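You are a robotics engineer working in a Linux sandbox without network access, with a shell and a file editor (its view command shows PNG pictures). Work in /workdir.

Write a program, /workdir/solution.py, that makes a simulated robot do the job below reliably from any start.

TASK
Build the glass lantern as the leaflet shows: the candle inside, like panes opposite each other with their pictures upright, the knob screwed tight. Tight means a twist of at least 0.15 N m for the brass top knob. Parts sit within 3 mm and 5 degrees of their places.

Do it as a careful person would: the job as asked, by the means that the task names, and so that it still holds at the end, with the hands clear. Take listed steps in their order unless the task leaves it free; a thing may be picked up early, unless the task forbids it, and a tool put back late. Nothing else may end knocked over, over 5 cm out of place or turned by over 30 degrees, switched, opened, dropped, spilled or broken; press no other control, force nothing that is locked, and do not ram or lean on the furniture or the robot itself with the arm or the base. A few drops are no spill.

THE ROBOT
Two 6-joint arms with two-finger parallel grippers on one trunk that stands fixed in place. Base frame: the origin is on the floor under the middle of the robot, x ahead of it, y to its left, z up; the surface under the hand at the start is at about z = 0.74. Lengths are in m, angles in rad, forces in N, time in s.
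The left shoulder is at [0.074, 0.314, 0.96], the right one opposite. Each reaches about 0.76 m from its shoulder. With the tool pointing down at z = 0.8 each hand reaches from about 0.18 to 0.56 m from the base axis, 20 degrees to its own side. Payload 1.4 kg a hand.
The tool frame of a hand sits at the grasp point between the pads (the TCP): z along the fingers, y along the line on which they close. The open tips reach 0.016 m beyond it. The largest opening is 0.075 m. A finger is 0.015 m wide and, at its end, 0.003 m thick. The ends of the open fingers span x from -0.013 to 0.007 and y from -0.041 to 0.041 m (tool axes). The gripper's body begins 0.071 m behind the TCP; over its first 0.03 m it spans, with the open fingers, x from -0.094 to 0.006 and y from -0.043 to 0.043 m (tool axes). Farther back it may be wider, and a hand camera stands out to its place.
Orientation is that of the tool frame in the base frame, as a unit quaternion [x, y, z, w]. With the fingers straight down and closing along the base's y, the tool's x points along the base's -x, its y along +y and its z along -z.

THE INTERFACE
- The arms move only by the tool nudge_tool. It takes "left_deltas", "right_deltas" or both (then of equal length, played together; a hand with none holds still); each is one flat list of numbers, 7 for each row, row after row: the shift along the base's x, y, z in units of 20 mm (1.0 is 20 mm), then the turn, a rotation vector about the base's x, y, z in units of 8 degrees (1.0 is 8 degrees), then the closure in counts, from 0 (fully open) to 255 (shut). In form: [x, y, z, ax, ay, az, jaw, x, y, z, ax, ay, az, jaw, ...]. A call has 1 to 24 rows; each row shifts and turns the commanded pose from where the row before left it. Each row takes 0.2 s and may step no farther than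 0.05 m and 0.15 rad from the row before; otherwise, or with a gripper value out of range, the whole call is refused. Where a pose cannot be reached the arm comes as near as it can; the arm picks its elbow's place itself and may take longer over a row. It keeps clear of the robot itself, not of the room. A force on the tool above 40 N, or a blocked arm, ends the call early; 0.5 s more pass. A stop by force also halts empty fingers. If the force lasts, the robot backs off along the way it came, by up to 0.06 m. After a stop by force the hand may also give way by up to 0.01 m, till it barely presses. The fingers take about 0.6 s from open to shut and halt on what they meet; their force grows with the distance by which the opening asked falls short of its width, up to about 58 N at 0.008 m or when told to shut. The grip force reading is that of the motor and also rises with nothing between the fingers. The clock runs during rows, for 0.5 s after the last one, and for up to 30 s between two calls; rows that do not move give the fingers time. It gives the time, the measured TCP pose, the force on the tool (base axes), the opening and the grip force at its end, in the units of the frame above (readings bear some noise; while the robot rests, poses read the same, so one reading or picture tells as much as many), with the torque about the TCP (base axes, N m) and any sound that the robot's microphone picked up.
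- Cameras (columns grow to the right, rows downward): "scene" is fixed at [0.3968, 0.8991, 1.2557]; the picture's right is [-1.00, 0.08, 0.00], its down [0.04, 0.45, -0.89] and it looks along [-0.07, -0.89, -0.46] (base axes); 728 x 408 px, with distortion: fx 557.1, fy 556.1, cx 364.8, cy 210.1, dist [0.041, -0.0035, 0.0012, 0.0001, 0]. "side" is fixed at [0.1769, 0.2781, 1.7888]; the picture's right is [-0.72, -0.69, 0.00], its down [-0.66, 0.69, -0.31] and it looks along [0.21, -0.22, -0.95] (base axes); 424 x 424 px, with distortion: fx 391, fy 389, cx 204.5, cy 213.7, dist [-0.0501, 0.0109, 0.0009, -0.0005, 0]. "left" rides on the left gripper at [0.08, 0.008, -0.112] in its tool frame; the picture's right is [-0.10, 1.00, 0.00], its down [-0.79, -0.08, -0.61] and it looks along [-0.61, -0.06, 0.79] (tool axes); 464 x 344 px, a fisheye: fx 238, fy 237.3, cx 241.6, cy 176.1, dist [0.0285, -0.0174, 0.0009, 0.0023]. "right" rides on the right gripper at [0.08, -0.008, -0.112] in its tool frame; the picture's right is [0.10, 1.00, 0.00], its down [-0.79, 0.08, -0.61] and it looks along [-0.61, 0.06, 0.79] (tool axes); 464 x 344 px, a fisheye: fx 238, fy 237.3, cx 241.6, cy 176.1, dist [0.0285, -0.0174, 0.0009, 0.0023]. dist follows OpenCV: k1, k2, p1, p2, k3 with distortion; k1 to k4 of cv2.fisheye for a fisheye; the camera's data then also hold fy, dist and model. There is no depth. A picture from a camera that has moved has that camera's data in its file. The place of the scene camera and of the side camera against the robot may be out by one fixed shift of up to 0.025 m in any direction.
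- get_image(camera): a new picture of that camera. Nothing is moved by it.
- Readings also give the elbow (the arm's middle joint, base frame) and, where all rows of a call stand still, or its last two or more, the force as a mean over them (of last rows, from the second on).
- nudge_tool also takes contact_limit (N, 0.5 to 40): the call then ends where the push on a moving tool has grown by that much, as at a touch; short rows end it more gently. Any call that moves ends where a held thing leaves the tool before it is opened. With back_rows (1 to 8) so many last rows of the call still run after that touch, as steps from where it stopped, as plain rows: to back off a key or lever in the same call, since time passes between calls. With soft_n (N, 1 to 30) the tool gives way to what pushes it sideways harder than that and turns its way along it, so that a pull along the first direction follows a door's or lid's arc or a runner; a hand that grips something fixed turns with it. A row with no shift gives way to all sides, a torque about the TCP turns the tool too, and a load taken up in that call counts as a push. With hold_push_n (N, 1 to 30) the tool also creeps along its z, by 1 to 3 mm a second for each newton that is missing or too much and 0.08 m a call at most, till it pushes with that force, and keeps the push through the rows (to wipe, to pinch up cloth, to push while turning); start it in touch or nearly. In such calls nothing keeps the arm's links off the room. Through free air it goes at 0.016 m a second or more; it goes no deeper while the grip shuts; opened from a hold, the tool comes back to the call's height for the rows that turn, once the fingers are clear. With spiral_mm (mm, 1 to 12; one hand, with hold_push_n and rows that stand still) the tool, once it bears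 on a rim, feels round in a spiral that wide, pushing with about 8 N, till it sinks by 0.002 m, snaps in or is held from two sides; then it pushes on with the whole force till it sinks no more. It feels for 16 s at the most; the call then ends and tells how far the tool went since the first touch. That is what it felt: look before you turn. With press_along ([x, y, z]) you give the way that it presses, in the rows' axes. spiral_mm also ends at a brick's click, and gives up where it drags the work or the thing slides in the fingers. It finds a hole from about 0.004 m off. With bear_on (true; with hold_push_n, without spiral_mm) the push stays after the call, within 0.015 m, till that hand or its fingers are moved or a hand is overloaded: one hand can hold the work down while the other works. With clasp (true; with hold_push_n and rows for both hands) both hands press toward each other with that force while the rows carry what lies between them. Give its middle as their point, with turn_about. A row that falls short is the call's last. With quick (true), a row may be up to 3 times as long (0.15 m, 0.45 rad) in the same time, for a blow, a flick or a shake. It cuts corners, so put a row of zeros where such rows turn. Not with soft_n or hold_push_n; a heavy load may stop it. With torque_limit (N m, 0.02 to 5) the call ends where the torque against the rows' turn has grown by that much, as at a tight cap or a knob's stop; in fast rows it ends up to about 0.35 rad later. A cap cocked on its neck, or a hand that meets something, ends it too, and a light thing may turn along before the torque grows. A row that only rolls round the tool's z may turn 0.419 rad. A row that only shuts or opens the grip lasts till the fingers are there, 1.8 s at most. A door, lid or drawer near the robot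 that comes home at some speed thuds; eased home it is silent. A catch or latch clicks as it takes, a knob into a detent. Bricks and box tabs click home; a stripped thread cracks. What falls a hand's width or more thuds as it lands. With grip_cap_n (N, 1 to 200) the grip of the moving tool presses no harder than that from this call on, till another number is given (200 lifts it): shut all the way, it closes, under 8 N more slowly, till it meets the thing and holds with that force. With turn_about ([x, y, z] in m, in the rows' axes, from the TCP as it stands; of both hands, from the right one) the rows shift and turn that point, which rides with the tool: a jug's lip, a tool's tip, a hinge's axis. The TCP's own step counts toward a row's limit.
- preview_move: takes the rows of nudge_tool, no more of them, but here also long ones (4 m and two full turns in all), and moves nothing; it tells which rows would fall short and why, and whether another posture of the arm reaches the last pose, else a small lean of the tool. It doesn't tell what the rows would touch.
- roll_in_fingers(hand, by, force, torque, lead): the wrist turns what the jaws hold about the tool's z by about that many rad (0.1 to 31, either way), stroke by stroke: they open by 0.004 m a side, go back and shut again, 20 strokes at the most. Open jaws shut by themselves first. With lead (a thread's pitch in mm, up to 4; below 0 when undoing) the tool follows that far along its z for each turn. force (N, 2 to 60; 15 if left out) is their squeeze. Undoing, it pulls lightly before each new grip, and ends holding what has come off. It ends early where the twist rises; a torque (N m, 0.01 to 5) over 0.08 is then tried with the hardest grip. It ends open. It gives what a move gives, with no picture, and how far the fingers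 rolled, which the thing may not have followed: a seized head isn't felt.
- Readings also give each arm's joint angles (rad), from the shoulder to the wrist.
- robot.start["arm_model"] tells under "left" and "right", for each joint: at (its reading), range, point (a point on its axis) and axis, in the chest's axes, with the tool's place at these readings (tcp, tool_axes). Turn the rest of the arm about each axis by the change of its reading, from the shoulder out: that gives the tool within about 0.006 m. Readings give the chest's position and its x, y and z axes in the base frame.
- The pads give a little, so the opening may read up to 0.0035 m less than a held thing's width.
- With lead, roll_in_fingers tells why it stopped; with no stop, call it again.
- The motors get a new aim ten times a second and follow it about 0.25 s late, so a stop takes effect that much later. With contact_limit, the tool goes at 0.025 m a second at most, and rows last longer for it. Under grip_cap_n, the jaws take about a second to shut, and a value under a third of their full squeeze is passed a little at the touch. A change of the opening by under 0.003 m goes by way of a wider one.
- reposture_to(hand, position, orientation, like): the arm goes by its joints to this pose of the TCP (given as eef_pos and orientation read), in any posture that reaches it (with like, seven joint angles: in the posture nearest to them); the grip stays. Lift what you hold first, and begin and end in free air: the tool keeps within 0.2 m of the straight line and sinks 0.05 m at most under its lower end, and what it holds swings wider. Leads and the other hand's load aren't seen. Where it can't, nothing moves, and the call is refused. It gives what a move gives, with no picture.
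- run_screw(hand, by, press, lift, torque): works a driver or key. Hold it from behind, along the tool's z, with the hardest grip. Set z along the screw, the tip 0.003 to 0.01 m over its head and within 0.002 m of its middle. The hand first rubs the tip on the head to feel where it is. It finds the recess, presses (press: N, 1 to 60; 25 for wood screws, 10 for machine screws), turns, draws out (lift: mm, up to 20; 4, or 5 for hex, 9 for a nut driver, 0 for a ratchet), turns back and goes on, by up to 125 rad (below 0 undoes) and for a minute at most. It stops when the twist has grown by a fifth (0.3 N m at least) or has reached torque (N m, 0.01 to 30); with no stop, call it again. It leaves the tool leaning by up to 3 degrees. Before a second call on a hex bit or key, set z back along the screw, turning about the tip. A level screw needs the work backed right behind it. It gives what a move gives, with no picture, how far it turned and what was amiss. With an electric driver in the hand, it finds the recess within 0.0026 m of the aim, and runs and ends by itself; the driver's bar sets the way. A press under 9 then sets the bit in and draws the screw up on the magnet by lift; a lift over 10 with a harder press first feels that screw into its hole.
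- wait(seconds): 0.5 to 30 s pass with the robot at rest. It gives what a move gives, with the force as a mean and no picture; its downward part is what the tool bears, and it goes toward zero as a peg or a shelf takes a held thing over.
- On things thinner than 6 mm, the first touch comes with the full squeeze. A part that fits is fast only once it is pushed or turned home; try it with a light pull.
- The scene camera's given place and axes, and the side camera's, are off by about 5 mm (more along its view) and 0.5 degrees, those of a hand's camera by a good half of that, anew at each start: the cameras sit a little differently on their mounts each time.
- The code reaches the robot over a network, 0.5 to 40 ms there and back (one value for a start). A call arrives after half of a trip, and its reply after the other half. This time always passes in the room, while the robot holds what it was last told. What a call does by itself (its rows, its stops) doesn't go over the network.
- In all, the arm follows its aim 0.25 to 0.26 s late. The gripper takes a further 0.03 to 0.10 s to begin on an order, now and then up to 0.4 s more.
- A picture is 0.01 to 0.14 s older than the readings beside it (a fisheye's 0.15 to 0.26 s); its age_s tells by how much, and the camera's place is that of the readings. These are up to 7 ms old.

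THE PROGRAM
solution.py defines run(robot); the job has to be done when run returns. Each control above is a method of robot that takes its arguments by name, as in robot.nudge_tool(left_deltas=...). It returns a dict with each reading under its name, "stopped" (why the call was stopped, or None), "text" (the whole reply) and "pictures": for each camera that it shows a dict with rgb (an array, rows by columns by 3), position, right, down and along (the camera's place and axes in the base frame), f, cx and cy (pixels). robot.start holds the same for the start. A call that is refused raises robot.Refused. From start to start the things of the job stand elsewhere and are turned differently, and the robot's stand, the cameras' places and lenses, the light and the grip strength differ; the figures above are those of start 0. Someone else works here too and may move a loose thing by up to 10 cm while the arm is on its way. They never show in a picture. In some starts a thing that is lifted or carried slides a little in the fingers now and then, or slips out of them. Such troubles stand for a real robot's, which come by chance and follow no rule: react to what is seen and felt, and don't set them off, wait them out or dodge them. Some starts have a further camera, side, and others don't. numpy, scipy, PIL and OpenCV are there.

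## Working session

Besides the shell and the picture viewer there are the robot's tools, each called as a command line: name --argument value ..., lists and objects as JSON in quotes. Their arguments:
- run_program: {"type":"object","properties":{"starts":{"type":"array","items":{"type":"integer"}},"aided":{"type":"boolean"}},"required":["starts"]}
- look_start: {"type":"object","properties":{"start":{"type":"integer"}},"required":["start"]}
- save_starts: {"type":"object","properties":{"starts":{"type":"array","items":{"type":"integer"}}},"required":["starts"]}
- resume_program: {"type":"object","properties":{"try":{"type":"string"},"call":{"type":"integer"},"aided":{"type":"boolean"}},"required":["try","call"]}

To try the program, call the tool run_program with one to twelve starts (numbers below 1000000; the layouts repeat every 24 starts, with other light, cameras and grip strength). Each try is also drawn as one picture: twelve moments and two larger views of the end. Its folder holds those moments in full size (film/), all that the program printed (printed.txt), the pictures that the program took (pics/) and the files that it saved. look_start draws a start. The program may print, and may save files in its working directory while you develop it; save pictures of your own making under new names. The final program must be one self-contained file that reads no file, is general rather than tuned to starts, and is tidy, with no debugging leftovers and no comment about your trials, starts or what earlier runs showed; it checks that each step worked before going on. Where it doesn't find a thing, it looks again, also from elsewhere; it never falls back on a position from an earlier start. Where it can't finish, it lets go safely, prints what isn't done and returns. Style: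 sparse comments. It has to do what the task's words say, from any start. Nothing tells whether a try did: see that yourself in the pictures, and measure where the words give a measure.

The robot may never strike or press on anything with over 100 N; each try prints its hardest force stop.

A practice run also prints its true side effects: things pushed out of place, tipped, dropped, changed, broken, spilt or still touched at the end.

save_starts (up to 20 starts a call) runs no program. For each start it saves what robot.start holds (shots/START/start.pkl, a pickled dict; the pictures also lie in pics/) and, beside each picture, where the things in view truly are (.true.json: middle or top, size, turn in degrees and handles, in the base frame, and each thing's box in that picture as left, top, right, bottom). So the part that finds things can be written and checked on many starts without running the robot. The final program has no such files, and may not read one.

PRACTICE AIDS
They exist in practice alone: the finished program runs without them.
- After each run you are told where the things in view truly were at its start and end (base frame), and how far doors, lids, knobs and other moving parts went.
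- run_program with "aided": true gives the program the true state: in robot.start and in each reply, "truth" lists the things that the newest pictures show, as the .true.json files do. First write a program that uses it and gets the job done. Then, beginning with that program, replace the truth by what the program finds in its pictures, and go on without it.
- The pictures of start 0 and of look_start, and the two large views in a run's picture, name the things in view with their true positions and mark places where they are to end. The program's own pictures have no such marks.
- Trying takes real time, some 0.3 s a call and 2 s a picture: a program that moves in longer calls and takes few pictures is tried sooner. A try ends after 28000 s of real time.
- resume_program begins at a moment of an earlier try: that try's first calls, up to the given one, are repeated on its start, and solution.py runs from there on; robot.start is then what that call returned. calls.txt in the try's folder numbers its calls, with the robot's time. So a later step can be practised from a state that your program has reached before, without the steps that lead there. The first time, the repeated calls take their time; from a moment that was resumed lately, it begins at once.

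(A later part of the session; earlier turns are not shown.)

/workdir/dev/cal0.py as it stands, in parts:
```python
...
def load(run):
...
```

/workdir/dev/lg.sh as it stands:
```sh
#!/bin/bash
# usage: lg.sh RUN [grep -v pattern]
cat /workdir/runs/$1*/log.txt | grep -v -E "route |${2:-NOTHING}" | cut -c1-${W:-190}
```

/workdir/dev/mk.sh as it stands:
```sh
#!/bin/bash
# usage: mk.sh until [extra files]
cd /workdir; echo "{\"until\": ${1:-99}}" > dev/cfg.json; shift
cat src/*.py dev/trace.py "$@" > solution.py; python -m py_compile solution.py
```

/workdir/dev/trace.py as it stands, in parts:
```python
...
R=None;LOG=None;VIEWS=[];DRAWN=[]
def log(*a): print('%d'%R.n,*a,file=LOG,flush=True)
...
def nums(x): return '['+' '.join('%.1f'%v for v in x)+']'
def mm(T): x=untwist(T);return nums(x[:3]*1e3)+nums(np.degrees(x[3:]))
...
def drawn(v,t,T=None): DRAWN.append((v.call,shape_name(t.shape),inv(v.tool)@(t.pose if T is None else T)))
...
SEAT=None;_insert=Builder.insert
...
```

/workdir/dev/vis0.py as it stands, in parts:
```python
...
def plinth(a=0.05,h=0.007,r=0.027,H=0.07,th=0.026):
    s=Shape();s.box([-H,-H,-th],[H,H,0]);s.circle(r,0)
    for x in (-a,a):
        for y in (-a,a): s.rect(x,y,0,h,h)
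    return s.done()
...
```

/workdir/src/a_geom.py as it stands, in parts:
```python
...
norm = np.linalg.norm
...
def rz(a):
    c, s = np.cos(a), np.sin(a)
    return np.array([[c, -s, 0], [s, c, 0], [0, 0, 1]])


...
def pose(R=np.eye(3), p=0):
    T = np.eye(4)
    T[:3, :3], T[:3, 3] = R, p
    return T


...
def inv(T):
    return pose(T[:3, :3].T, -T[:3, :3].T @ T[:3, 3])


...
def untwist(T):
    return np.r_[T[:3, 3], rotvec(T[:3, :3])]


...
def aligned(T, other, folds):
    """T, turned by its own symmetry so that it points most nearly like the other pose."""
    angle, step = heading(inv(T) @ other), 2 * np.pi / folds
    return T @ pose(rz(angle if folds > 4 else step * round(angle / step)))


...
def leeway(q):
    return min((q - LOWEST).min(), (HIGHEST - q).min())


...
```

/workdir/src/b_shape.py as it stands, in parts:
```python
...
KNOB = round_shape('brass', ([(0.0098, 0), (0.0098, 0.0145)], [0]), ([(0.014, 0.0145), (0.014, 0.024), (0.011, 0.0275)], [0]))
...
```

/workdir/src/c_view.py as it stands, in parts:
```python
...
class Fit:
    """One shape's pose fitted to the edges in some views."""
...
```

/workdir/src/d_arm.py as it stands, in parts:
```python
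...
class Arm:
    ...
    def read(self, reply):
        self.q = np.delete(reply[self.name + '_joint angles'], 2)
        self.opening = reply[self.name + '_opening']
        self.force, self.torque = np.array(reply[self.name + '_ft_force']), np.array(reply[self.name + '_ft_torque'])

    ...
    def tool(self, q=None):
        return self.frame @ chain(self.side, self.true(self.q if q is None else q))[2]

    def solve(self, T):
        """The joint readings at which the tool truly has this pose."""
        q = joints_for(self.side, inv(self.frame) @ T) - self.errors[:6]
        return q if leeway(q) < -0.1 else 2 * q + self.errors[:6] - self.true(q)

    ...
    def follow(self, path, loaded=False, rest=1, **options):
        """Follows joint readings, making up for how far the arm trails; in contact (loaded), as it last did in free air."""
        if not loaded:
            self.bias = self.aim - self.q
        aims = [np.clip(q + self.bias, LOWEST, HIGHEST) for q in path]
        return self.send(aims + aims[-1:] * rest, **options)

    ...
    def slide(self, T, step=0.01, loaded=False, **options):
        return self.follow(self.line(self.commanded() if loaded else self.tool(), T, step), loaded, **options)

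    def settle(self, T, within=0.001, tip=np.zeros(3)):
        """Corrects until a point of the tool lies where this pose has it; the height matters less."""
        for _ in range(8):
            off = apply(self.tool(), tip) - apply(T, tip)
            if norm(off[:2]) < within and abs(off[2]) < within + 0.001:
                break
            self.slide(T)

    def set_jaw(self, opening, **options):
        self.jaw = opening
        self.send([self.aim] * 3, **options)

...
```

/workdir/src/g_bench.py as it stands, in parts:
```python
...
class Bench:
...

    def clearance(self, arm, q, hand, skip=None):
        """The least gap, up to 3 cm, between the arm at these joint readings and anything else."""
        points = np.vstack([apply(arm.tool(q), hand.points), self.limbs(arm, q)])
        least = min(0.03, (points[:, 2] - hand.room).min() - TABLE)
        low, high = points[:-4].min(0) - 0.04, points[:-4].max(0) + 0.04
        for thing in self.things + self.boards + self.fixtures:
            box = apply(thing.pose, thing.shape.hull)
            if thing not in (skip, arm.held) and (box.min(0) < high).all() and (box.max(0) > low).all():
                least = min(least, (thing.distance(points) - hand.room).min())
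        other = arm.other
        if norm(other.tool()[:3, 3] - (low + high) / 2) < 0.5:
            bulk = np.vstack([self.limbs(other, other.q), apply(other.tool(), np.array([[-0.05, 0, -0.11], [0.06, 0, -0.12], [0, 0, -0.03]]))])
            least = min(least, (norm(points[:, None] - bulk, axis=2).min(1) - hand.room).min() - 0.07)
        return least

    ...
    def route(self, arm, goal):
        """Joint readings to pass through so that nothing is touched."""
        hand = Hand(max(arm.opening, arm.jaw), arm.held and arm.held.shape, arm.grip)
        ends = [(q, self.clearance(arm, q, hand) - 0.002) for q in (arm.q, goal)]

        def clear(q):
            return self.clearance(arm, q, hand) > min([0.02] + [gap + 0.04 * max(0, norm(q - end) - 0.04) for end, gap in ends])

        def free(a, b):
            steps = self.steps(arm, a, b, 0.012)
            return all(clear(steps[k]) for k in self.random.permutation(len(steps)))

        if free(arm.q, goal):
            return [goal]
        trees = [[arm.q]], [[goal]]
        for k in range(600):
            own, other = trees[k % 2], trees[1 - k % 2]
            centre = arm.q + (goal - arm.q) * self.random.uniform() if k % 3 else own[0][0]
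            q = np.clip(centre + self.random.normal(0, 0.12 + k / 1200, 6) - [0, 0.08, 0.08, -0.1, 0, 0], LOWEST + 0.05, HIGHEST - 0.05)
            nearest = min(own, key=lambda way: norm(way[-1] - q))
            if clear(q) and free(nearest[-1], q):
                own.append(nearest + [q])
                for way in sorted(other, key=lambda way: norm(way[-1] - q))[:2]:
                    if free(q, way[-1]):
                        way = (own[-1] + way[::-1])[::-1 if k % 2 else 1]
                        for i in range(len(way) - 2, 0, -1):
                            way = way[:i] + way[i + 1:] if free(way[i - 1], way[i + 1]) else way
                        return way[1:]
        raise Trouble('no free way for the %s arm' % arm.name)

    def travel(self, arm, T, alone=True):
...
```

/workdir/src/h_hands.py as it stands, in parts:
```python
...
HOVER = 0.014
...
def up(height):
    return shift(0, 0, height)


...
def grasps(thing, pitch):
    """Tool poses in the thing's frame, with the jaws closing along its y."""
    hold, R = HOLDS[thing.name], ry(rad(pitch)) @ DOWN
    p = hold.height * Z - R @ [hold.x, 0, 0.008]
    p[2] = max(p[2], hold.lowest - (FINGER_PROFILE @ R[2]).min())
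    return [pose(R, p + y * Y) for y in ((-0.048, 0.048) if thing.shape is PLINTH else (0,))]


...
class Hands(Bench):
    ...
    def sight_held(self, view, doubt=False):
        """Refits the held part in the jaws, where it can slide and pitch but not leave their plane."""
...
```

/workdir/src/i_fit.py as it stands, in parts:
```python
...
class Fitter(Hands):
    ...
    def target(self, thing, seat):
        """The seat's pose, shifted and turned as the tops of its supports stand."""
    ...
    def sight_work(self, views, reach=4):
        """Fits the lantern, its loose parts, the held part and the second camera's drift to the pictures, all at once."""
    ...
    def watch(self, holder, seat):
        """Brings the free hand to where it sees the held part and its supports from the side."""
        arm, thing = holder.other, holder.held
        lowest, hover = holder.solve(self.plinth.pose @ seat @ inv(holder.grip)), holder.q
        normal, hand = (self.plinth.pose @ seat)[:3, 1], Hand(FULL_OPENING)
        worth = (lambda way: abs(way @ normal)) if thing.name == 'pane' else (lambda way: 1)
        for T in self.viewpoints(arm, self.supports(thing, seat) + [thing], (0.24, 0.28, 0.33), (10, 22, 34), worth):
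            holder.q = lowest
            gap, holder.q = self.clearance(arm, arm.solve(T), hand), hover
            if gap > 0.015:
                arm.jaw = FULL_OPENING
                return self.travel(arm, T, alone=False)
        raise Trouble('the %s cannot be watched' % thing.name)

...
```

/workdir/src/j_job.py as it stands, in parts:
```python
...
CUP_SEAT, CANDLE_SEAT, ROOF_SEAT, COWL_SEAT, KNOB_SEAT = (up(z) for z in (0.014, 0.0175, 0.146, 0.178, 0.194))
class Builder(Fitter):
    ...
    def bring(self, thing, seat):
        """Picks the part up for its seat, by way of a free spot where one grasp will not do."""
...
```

```bash
cd /workdir; python - <<'E'
import re
p='src/g_bench.py';s=open(p).read()
s=s.replace('''    def clearance(self, arm, q, hand, skip=None):
        """The least gap, up to 3 cm, between the arm at these joint readings and anything else."""''','''    def clearance(self, arm, q, hand, skip=None, alone=True):
        """The least gap, up to 3 cm, between the arm at these joint readings and anything else; alone, the other arm is parked."""''')
s=s.replace("        if norm(other.tool()[:3, 3] - (low + high) / 2) < 0.5:","        if not alone and norm(other.tool()[:3, 3] - (low + high) / 2) < 0.5:")
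s=s.replace("ends = [(q, self.clearance(arm, q, hand) - 0.002) for q in (arm.q, goal)]","ends = [(q, self.clearance(arm, q, hand, alone=False) - 0.002) for q in (arm.q, goal)]")
s=s.replace("return self.clearance(arm, q, hand) > min([0.02]","return self.clearance(arm, q, hand, alone=False) > min([0.02]")
open(p,'w').write(s)
p='src/i_fit.py';s=open(p).read()
s=s.replace("""            holder.q = lowest
            gap, holder.q = self.clearance(arm, arm.solve(T), hand), hover
            if gap > 0.015:""","""            gaps = [self.clearance(arm, arm.solve(T), hand, alone=False) for holder.q in (lowest, hover)]
            if min(gaps) > 0.015:""")
open(p,'w').write(s)
E
dev/mk.sh 14; cat runs/014*/calls.txt | tail -3; dev/lg.sh 014 | tail -30
```

```text
333 440.8 s get_image
334 442.3 s nudge_tool
335 444.1 s nudge_tool
335  plan pane None 0.0s
335  plan pane None 0.0s
335  plan pane None 0.0s
335  plan pane None 0.0s
335  plan pane None 0.0s
335  plan pane None 0.0s
335  plan pane None 0.0s
335  plan pane None 0.0s
335  plan pane None 0.0s
335  plan pane None 0.0s
335  plan pane None 0.0s
335  plan pane None 0.0s
335  plan pane None 0.0s
335  plan pane None 0.0s
335 Traceback (most recent call last):
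  File "solution.py", line 1565, in run
    t0=time.process_time();step();f=os.path.abspath('state%d.pkl'%(k+1))
                           ~~~~^^
  File "solution.py", line 1460, in <lambda>
    steps += [lambda k=k: self.fit_in(self.panes[k], PANE_SEATS[k]) for k in range(4)]
                          ~~~~~~~~~~~^^^^^^^^^^^^^^^^^^^^^^^^^^^^^^
  File "solution.py", line 1451, in fit_in
    plan = self.bring(thing, seat)
  File "solution.py", line 1444, in bring
    self.stage(thing, self.plinth.pose, lambda: self.plan(*task, self.arms, steepest))
    ~~~~~~~~~~^^^^^^^^^^^^^^^^^^^^^^^^^^^^^^^^^^^^^^^^^^^^^^^^^^^^^^^^^^^^^^^^^^^^^^^^
  File "solution.py", line 1424, in stage
    raise Trouble('no spot for the %s' % thing.name)
<run_path>.Trouble: no spot for the pane
```

resume_program --try "014_start32" --call 335 --aided true

```text
start 32: the program ran to its end; ended at 754 s after 221 calls; force stops 0; side effects: none; picture: runs/015_start32/film.png
truly, at the start (base frame, m): lantern plinth middle [0.409, 0.143, 0.753], turned 132.0 degrees; grooved post middle [0.304, 0.343, 0.818], turned -86.0 degrees; grooved post middle [0.368, 0.347, 0.818], turned -86.0 degrees; grooved post middle [0.432, 0.351, 0.818], turned -86.0 degrees; grooved post middle [0.496, 0.355, 0.818], turned -86.0 degrees; sand dollar pane middle [0.363, 0.467, 0.805], turned -86.0 degrees; starfish pane middle [0.3, 0.463, 0.805], turned -86.0 degrees; starfish pane middle [0.427, 0.471, 0.805], turned -86.0 degrees; sand dollar pane middle [0.491, 0.475, 0.805], turned -86.0 degrees; brass candle cup middle [0.233, 0.22, 0.752], turned 40.0 degrees; stub candle middle [0.236, 0.051, 0.758], turned 133.0 degrees; lantern roof middle [0.502, -0.039, 0.778], turned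 -93.0 degrees; copper cowl middle [0.486, -0.286, 0.76], turned 165.0 degrees; brass top knob middle [0.232, -0.14, 0.754], turned -42.0 degrees; pane board middle [0.395, 0.429, 0.749], turned -86.0 degrees; roof board middle [0.404, -0.18, 0.746], turned -90.0 degrees
truly, at the end (base frame, m): lantern plinth middle [0.323, 0.121, 0.753], turned 120.0 degrees; grooved post middle [0.342, 0.19, 0.826], turned -150.0 degrees; grooved post middle [0.254, 0.14, 0.826], turned -150.0 degrees; grooved post middle [0.304, 0.053, 0.826], turned -150.0 degrees; grooved post middle [0.391, 0.103, 0.826], turned -150.0 degrees; sand dollar pane middle [0.279, 0.097, 0.825], turned 120.0 degrees; starfish pane middle [0.297, 0.165, 0.825], turned -150.0 degrees; starfish pane middle [0.347, 0.078, 0.825], turned 30.0 degrees; sand dollar pane middle [0.367, 0.147, 0.825], turned 120.0 degrees; brass candle cup middle [0.323, 0.122, 0.766], turned 25.0 degrees; stub candle middle [0.323, 0.122, 0.776], turned 163.0 degrees; lantern roof middle [0.323, 0.122, 0.915], turned -60.0 degrees; copper cowl middle [0.323, 0.122, 0.926], turned -135.0 degrees; brass top knob middle [0.232, -0.14, 0.754], turned -42.0 degrees; pane board middle [0.395, 0.429, 0.749], turned -86.0 degrees; roof board middle [0.404, -0.18, 0.746], turned -90.0 degrees
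ended
```

```bash
cd /workdir; W=170 dev/lg.sh 015 "slide" | tail -110
```

```text
335 RESUMED /workdir/runs/014_start32/state9.pkl 0.0
335  plan pane left cost 0.75 pitch -0 0.0s
339   resight pane True m0.85 f0.65 n99 err[0.4 0.7 -0.0] t5/5 0.1s
347  insert pane
354   work 78 66 61 83 75 64 | 80 70 84 79 65 80 off[-0.9 -0.7 149.1][-0.1 -0.5 0.2] rel[0.3 0.8 2.4] t1 g[-25.4 -0.3 95.7][0.1 -0.0 -0.1]
357   work 78 67 64 80 74 60 | 84 66 87 78 67 81 off[0.4 -0.2 135.7][-0.3 -0.8 0.4] rel[-0.5 1.0 1.9] t1 g[-24.9 -0.5 95.8][0.2 0.1 -0.3]
359   work 77 70 65 81 74 63 | 83 65 88 77 67 81 off[0.4 -0.2 135.8][-0.4 -0.9 0.5] rel[-0.6 1.1 1.9] t1 g[-24.8 -0.7 95.5][0.3 0.1 -0.4]
361   work 77 68 60 79 74 63 | 84 63 88 79 67 82 off[0.3 -0.0 135.7][-0.5 -1.0 0.6] rel[-0.8 1.2 1.8] t1 g[-24.5 -0.7 95.5][0.3 0.2 -0.4]
363   work 80 68 66 82 75 60 | 85 63 88 77 67 82 off[0.3 0.1 135.7][-0.5 -1.1 0.6] rel[-0.9 1.3 1.7] t1 g[-24.5 -0.8 95.6][0.3 0.2 -0.5]
365   work 79 68 62 80 74 63 | 84 64 87 79 67 81 off[0.3 0.0 135.6][-0.6 -1.1 0.6] rel[-0.8 1.3 1.6] t1 g[-24.6 -0.7 95.7][0.3 0.2 -0.6]
367   work 79 69 63 79 74 65 | 84 62 88 78 68 82 off[0.3 0.1 135.7][-0.6 -1.1 0.7] rel[-0.9 1.3 1.6] t1 g[-24.6 -0.8 95.8][0.3 0.2 -0.6]
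370   work 78 68 70 77 77 62 | 84 72 86 77 68 82 off[0.6 0.2 125.8][-0.7 -1.3 0.6] rel[-0.5 0.7 1.7] t1 g[-24.4 -0.8 96.0][0.3 0.3 -0.6]
373   work 84 66 76 71 76 69 | 84 74 88 79 68 81 off[0.4 0.2 110.1][-0.8 -1.2 0.7] rel[-1.0 0.4 0.9] t1 g[-24.6 -0.7 96.4][0.3 0.2 -0.7]
377   work 89 78 86 - 79 - | 83 - 95 78 66 - off[0.8 -0.9 0.0][-0.0 -0.0 -0.5] rel[0.1 -0.1 -0.1] t1 g[-24.9 -0.7 98.1][0.3 0.1 -0.7]
377  inserted [-1.4 0.0 0.0][-0.0 -0.0 0.2] F [-1.3  0.6  3.4]
379 STEP 9 done; resume at call 379 clock 506 cpu 4
379  plan pane left cost 0.91 pitch -0 0.0s
384   resight pane True m0.86 f0.66 n99 err[-0.4 0.9 0.0] t5/5 0.0s
395  insert pane
401   work 71 74 36 84 46 81 | 78 77 79 92 71 97 off[1.3 -1.9 149.5][0.2 0.0 -1.0] rel[-0.5 0.3 1.2] t0 g[-24.2 -0.5 97.9][0.3 -0.2 -0.0]
404   work 75 73 41 75 58 82 | 78 74 79 90 71 94 off[0.4 0.0 136.0][-0.0 -0.4 0.1] rel[-0.1 -0.7 0.7] t0 g[-24.3 -0.4 97.9][0.3 -0.2 0.0]
407   work 76 71 42 88 73 80 | 80 84 75 89 69 90 off[0.0 -0.6 122.7][-0.4 -0.5 0.2] rel[0.2 -0.7 0.7] t1 g[-24.5 -0.4 98.2][0.4 -0.3 0.0]
410   work 78 73 43 85 86 80 | 80 83 74 88 70 89 off[0.1 -0.3 111.5][-0.4 -0.6 0.2] rel[-0.1 -0.2 0.3] t1 g[-24.3 -0.4 97.8][0.3 -0.2 0.1]
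414   work 83 88 17 - 85 - | 99 - - 93 80 - off[1.2 0.1 0.6][0.3 -0.3 0.0] rel[-0.2 -0.4 0.6] t0 g[-24.3 -0.4 97.8][0.3 -0.2 0.1]
414  inserted [-0.1 -0.9 0.6][0.3 -0.3 0.4] F [ 0.5 -1.7  3.1]
416 STEP 10 done; resume at call 416 clock 575 cpu 3
416  plan pane left cost 0.87 pitch -0 0.0s
420   resight pane True m0.86 f0.75 n100 err[-0.3 2.8 0.3] t5/5 0.0s
443  insert pane
449   work 71 62 66 39 69 68 | 95 75 79 79 61 89 off[-3.9 -2.7 143.2][-1.0 -0.3 0.4] rel[-0.6 0.1 0.6] t0 g[-23.1 -0.4 98.1][0.2 -0.1 -0.0]
453   work 69 79 64 45 85 70 | 96 71 78 71 74 92 off[1.0 -1.3 134.4][0.0 -0.0 -0.2] rel[0.6 -0.2 0.7] t1 g[-23.7 -0.4 98.7][0.2 -0.1 -0.2]
456   work 69 74 66 55 85 71 | 96 74 78 71 70 92 off[0.3 -1.3 134.0][0.1 0.1 -0.3] rel[-0.3 -0.6 0.3] t1 g[-23.6 -0.4 99.2][0.2 -0.1 -0.2]
461   work 71 72 71 50 68 70 | 96 72 78 71 60 93 off[-0.0 2.1 135.7][0.4 0.0 -0.1] rel[-0.3 -0.7 0.9] t1 g[-23.7 -0.4 98.9][0.1 -0.1 -0.2]
464   work 69 70 67 55 84 70 | 97 72 78 69 58 93 off[0.2 -0.8 134.7][-0.3 -0.1 0.1] rel[0.7 0.5 0.9] t0 g[-23.9 -0.4 98.7][0.2 -0.1 -0.3]
467   work 71 75 69 53 86 71 | 97 77 77 71 52 88 off[-0.2 -0.8 124.3][-0.3 0.2 0.0] rel[-0.4 -0.3 0.4] t0 g[-24.0 -0.4 98.5][0.2 -0.3 -0.3]
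470   work 70 56 66 58 92 76 | 97 76 78 71 54 85 off[-0.7 -0.9 111.3][-0.3 0.4 0.1] rel[-0.9 0.0 0.5] t0 g[-23.7 -0.4 99.0][0.1 -0.3 -0.3]
474   work 86 88 79 38 - - | 96 41 80 71 51 - off[0.8 0.4 -0.5][0.3 -0.3 0.3] rel[0.7 0.1 -0.4] t1 g[-23.7 -0.4 99.0][0.1 -0.3 -0.3]
474  inserted [-0.4 0.8 -0.5][0.3 -0.3 0.4] F [ 1.5 -1.   2.7]
476 STEP 11 done; resume at call 476 clock 659 cpu 3
476  plan roof left cost 0.89 pitch -20 0.0s
480   resight roof True m0.86 f0.87 n398 err[2.5 -0.4 0.1] t8/8 0.1s
482   resight roof True m0.85 f0.87 n347 err[1.8 -2.2 -0.3] t8/8 0.1s
490   held roof m0.78 n315 grip [-4.8 -0.4 31.2][-0.1 -19.9 -0.0] op39.7 err[2.1 -2.5 0.2] t7/7
490  insert roof
495   work - 75 81 - - 74 | 79 24 41 69 84 76 off[0.6 3.4 30.0][0.4 -0.7 0.0] rel[-0.9 0.1 0.0] t1 g[-4.7 -0.4 31.3][-0.1 -20.0 -0.0]
499   work - 93 85 - - 78 | 81 - 33 72 85 77 off[0.2 -0.7 15.0][0.1 -0.2 0.1] rel[0.4 0.8 2.0] t0 g[-4.7 -0.4 31.3][-0.0 -19.9 -0.0]
501   work - 88 84 - - 78 | 81 - 31 73 83 77 off[0.3 -1.0 14.2][-0.0 0.0 0.0] rel[-0.1 0.3 1.2] t0 g[-4.7 -0.4 31.3][-0.0 -19.9 -0.0]
505   work - 91 86 - - 77 | 81 - 31 73 79 78 off[-0.2 -1.3 14.2][-0.2 0.1 -0.0] rel[0.1 -0.5 1.2] t1 g[-4.7 -0.5 31.3][-0.0 -19.9 -0.0]
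508   work - 89 81 - - 76 | 82 - 32 74 79 79 off[0.2 0.9 15.5][0.2 0.1 -0.1] rel[0.6 -1.3 0.5] t1 g[-4.7 -0.5 31.3][-0.0 -19.9 -0.0]
510   work - 90 84 - - 76 | 82 - 34 74 80 81 off[0.2 1.6 15.6][0.3 0.0 0.0] rel[0.6 -0.3 0.7] t1 g[-4.7 -0.4 31.3][-0.1 -19.9 -0.0]
513   work - 91 84 - - 77 | 82 - 32 73 80 80 off[0.4 1.2 14.9][0.1 -0.0 0.1] rel[-0.2 0.1 0.9] t1 g[-4.7 -0.4 31.3][-0.1 -19.9 -0.0]
516   work - 94 82 - - 76 | 82 - 31 77 87 81 off[0.4 -0.2 5.6][0.0 -0.4 -0.1] rel[-0.1 -0.5 1.6] t0 g[-4.7 -0.4 31.3][-0.0 -19.9 -0.0]
519   work - 95 83 - - 75 | 83 - 31 78 87 76 off[1.2 -0.4 0.9][-0.0 -0.6 -0.0] rel[0.0 -0.3 0.9] t0 g[-4.7 -0.4 31.3][-0.0 -19.9 -0.0]
519  inserted [-0.8 0.2 0.9][-0.0 -0.6 0.2] F [-0.3  1.5  3.9]
521 STEP 12 done; resume at call 521 clock 710 cpu 4
521  plan cowl right cost 0.87 pitch -20 0.1s
525   resight cowl True m0.91 f0.91 n88 err[0.9 -2.5 -0.3] t1/0 0.1s
527   resight cowl True m0.89 f0.87 n88 err[1.6 -2.5 -0.3] t0/0 0.1s
535   held cowl m0.71 n78 grip [-2.3 0.0 20.2][0.0 -20.3 -0.0] op53.3 err[1.7 -1.3 0.8] t1/1
535  insert cowl
538   work 76 77 - 51 - - 72 off[-2.5 -0.9 48.5][0.6 -0.6 -0.6] rel[-1.6 0.6 0.4] t2 g[-2.3 0.0 20.1][-0.2 -20.3 0.0]
543   work 75 75 - 57 - - 69 off[-0.3 1.2 28.8][0.1 0.2 0.1] rel[-1.3 0.6 0.8] t1 g[-2.1 0.0 19.9][-0.4 -20.4 0.1]
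545   work 75 77 - 52 - - 69 off[-0.2 1.0 28.7][0.2 -0.0 -0.1] rel[-1.3 0.2 0.7] t1 g[-2.0 0.1 19.8][-0.6 -20.4 0.1]
546   work 76 77 - 54 - - 70 off[-0.2 1.0 28.7][0.3 -0.1 -0.1] rel[-1.3 0.2 0.7] t1 g[-2.0 0.1 19.8][-0.7 -20.3 0.1]
547   work 76 78 - 55 - - 70 off[-0.3 1.0 28.7][0.2 -0.1 -0.2] rel[-1.5 0.2 0.7] t1 g[-1.9 0.1 19.8][-0.7 -20.3 0.1]
550   work 77 75 - 52 - - 70 off[-0.2 0.2 29.8][0.0 0.1 0.4] rel[-1.8 0.1 0.8] t1 g[-2.1 0.0 19.9][-0.7 -20.3 0.1]
552   work 79 77 - 51 - - 71 off[-1.0 -0.2 12.7][-0.5 0.9 0.4] rel[-1.5 0.5 -0.3] t1 g[-2.3 0.0 20.1][-0.2 -20.4 0.0]
554   work 83 78 - 60 - - 61 off[1.9 0.6 -3.4][0.1 1.5 -0.0] rel[-0.1 0.8 -4.4] t1 g[-5.2 -0.4 23.6][-0.6 -22.6 0.1]
554  inserted [1.2 1.3 -3.4][0.1 1.5 -0.0] F [2.2 4.8 2.2]
556 STEP 13 done; resume at call 556 clock 754 cpu 2
```

View /workdir/runs/015_start32/film.png

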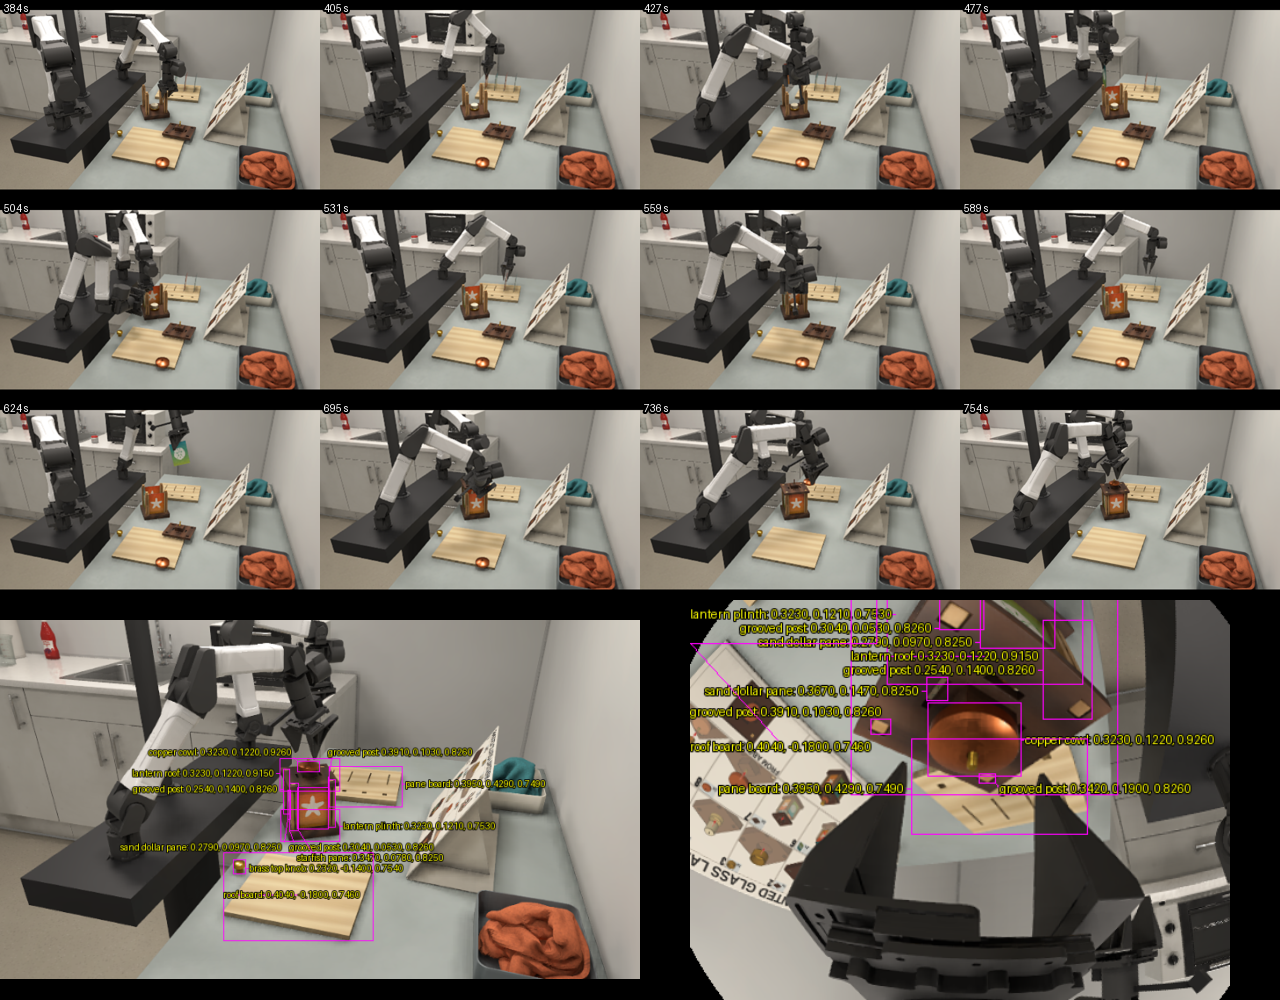

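```bash
cd /workdir; cat > dev/k1.py <<'E'

def knob_test(s):
    global SEAT
    plan=s.bring(s.knob,KNOB_SEAT);arm=plan.arm;thing=s.knob
    seat=aligned(KNOB_SEAT, inv(s.plinth.pose) @ plan.end, 24);SEAT=seat
    goal=lambda h:s.target(thing,seat)@up(h)@inv(arm.grip)
    def look(reach=4):
        v=arm.look();s.sight_held(v);s.sight_work([v],reach);return untwist(inv(s.target(thing,seat))@thing.pose)
    s.travel(arm,goal(0.01+HOVER));look(8)
    for k in range(6):
        arm.settle(goal(0.014),0.001,arm.grip[:3,3]);off=look()
        if norm(off[:2]) < 6e-4 + 1e-4 * k and norm(off[3:]) < 0.012 + 0.002 * k: break
    s.karm,s.kseat=arm,seat
def knob_test2(s):
    global SEAT
    arm,seat,thing=s.karm,s.kseat,s.knob;SEAT=seat
    goal=lambda h:s.target(thing,seat)@up(h)@inv(arm.grip)
    def look(reach=4):
        v=arm.look();s.sight_held(v);s.sight_work([v],reach);log('   truth',[(x['centre'],x['tilt'],x['turn'] if 'turn' in x else x.keys()) for x in R.truth if x['name'] in('brass top knob','lantern roof')]);return untwist(inv(s.target(thing,seat))@thing.pose)
    arm.slide(goal(0.006),0.002);look()
    arm.slide(goal(0.0),0.002,loaded=True);look()
    for k in range(3):
        r=s.robot.roll_in_fingers(hand=arm.name,by=12.6,force=15,torque=0.25,lead=1.0);arm.read(r);log(r['text'][:100]);look()
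_soj=Builder.steps_of_job
Builder.steps_of_job=lambda s:_soj(s)+[lambda:knob_test(s),lambda:knob_test2(s)]
E
dev/mk.sh 16 dev/k1.py
```

```text
(no output)
```

resume_program --try "015_start32" --call 556 --aided true

```text
start 32: the program ran to its end; ended at 982 s after 40 calls; force stops 0; side effects: lantern knob is still touched; picture: runs/016_start32/film.png
truly, at the start (base frame, m): lantern plinth middle [0.409, 0.143, 0.753], turned 132.0 degrees; grooved post middle [0.304, 0.343, 0.818], turned -86.0 degrees; grooved post middle [0.368, 0.347, 0.818], turned -86.0 degrees; grooved post middle [0.432, 0.351, 0.818], turned -86.0 degrees; grooved post middle [0.496, 0.355, 0.818], turned -86.0 degrees; sand dollar pane middle [0.363, 0.467, 0.805], turned -86.0 degrees; starfish pane middle [0.3, 0.463, 0.805], turned -86.0 degrees; starfish pane middle [0.427, 0.471, 0.805], turned -86.0 degrees; sand dollar pane middle [0.491, 0.475, 0.805], turned -86.0 degrees; brass candle cup middle [0.233, 0.22, 0.752], turned 40.0 degrees; stub candle middle [0.236, 0.051, 0.758], turned 133.0 degrees; lantern roof middle [0.502, -0.039, 0.778], turned -93.0 degrees; copper cowl middle [0.486, -0.286, 0.76], turned 165.0 degrees; brass top knob middle [0.232, -0.14, 0.754], turned -42.0 degrees; pane board middle [0.395, 0.429, 0.749], turned -86.0 degrees; roof board middle [0.404, -0.18, 0.746], turned -90.0 degrees
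truly, at the end (base frame, m): lantern plinth middle [0.323, 0.121, 0.753], turned 120.0 degrees; grooved post middle [0.342, 0.189, 0.826], turned -150.0 degrees; grooved post middle [0.255, 0.14, 0.826], turned -150.0 degrees; grooved post middle [0.305, 0.052, 0.826], turned -150.0 degrees; grooved post middle [0.392, 0.102, 0.826], turned -150.0 degrees; sand dollar pane middle [0.281, 0.096, 0.825], turned 120.0 degrees; starfish pane middle [0.298, 0.165, 0.825], turned -150.0 degrees; starfish pane middle [0.349, 0.078, 0.825], turned 30.0 degrees; sand dollar pane middle [0.367, 0.145, 0.825], turned 120.0 degrees; brass candle cup middle [0.323, 0.122, 0.766], turned 25.0 degrees; stub candle middle [0.323, 0.122, 0.776], turned 163.0 degrees; lantern roof middle [0.323, 0.121, 0.915], turned -60.0 degrees; copper cowl middle [0.324, 0.121, 0.926], turned -135.0 degrees; brass top knob middle [0.323, 0.121, 0.953], turned -130.0 degrees; roof board middle [0.404, -0.18, 0.746], turned -90.0 degrees; pane board middle [0.395, 0.429, 0.749], turned -86.0 degrees
ended
```

```bash
cd /workdir; W=520 dev/lg.sh 016 | tail -50
```

```text
556 RESUMED /workdir/runs/015_start32/state14.pkl 0.0
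556  plan knob left cost 0.66 pitch -0 0.0s
561   resight knob True m0.87 f0.85 n42 err[0.9 -1.9 -0.3] t2/0 0.2s
563   resight knob True m0.92 f0.88 n44 err[0.7 -2.8 -1.1] t2/0 0.2s
574   held knob m0.82 n29 grip [-1.0 -0.2 27.0][0.1 1.9 -0.0] op26.7 err[1.5 -2.2 -0.3] t3/0
577   work 93 66 - - - - 77 off[4.1 2.6 30.7][0.6 -0.7 0.0] rel[1.5 -0.2 -1.6] t2 g[-1.4 -0.3 27.5][0.3 2.2 0.0]
582   work 95 66 - - - - 67 off[-1.3 -0.1 14.4][-0.0 0.4 0.2] rel[0.4 -0.6 -0.9] t3 g[-1.4 -0.3 27.3][0.3 1.4 0.0]
584   work 96 64 - - - - 63 off[-0.9 0.4 16.1][-0.1 0.7 0.2] rel[-0.2 -0.1 -0.2] t3 g[-1.1 -0.5 26.6][0.4 0.7 0.0]
586   work 95 65 - - - - 56 off[-0.3 0.1 12.4][-0.0 0.6 -0.2] rel[0.5 -0.6 0.1] t2 g[-1.2 -0.3 26.7][0.4 0.5 0.0]
586 STEP 14 done; resume at call 585 clock 797 cpu 2
587     slide [0.0 0.1 6.0][0.1 -0.1 -0.2] aim z 6.0 F [-1.5  0.8 -1.4]
588   work 96 67 - - - - 54 off[1.3 0.2 5.7][0.3 -1.5 -0.2] rel[1.3 -0.8 -0.5] t0 g[-1.1 -0.2 26.9][0.4 1.8 0.0]
588    truth [([0.323, 0.122, 0.915], 0, dict_keys(['name', 'centre', 'size', 'yaw', 'tilt', 'foot_top_z'])), ([0.324, 0.122, 0.954], 0, dict_keys(['name', 'centre', 'size', 'yaw', 'tilt', 'foot_top_z']))]
589     slide [1.2 -0.3 5.0][0.3 -1.2 -0.2] aim z 0.0 F [-2.7  3.3  0.2]
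590   work 95 66 - - - - 55 off[1.2 -0.0 5.9][0.3 -2.0 -0.2] rel[1.9 -0.6 -0.4] t0 g[-0.7 -0.2 26.6][0.4 2.5 0.0]
590    truth [([0.323, 0.122, 0.915], 0, dict_keys(['name', 'centre', 'size', 'yaw', 'tilt', 'foot_top_z'])), ([0.324, 0.122, 0.954], 0, dict_keys(['name', 'centre', 'size', 'yaw', 'tilt', 'foot_top_z']))]
591   !! roll_in_fingers None | fingers rolled: 2.443 strokes: 4
591 clock: 862.4
left_eef_pos: [0.3156, 0.1143, 0.9636]
left_orientation: [0.972, 0.234, -0.007, 0.021]

592   work 98 65 - - - - 74 off[-2.9 -4.7 4.1][-12.6 -5.7 -110.5] rel[-1.6 -2.5 -2.4] t0 g[0.6 1.3 25.2][-0.0 11.9 -0.0]
592    truth [([0.323, 0.121, 0.915], 0, dict_keys(['name', 'centre', 'size', 'yaw', 'tilt', 'foot_top_z'])), ([0.323, 0.121, 0.954], 0, dict_keys(['name', 'centre', 'size', 'yaw', 'tilt', 'foot_top_z']))]
593   !! roll_in_fingers None | fingers rolled: 5.934 strokes: 3
593 clock: 924.8
left_eef_pos: [0.337, 0.1028, 0.9611]
left_orientation: [0.905, 0.424, -0.015, 0.019]
l
594   work 66 70 14 - - 27 20 off[21.2 -2.0 6.6][-10.7 -8.3 -87.5] rel[21.0 0.4 1.0] t0 g[-2.8 1.5 22.0][-0.1 13.0 -0.0]
594    truth [([0.324, 0.121, 0.915], 0, dict_keys(['name', 'centre', 'size', 'yaw', 'tilt', 'foot_top_z'])), ([0.324, 0.121, 0.953], 0, dict_keys(['name', 'centre', 'size', 'yaw', 'tilt', 'foot_top_z']))]
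595   !! roll_in_fingers the grip shut on nothing | fingers rolled: 0.0 strokes: 0 stopped: the grip shut on nothing
595 clock: 982.1
left_eef_pos: [0.3384, 0.1075, 0.9516]
left_orientation: [0.065, 0.998, -0.02, 0.0]
lef
596   work - 72 - - - - 28 off[21.9 11.9 -3.4][5.5 -11.0 34.1] rel[19.4 10.6 -8.9] t0 g[0.6 1.5 21.0][-0.1 13.5 -0.0]
596    truth [([0.323, 0.121, 0.915], 0, dict_keys(['name', 'centre', 'size', 'yaw', 'tilt', 'foot_top_z'])), ([0.323, 0.121, 0.953], 0, dict_keys(['name', 'centre', 'size', 'yaw', 'tilt', 'foot_top_z']))]
596 STEP 15 done; resume at call 595 clock 982 cpu 1
```

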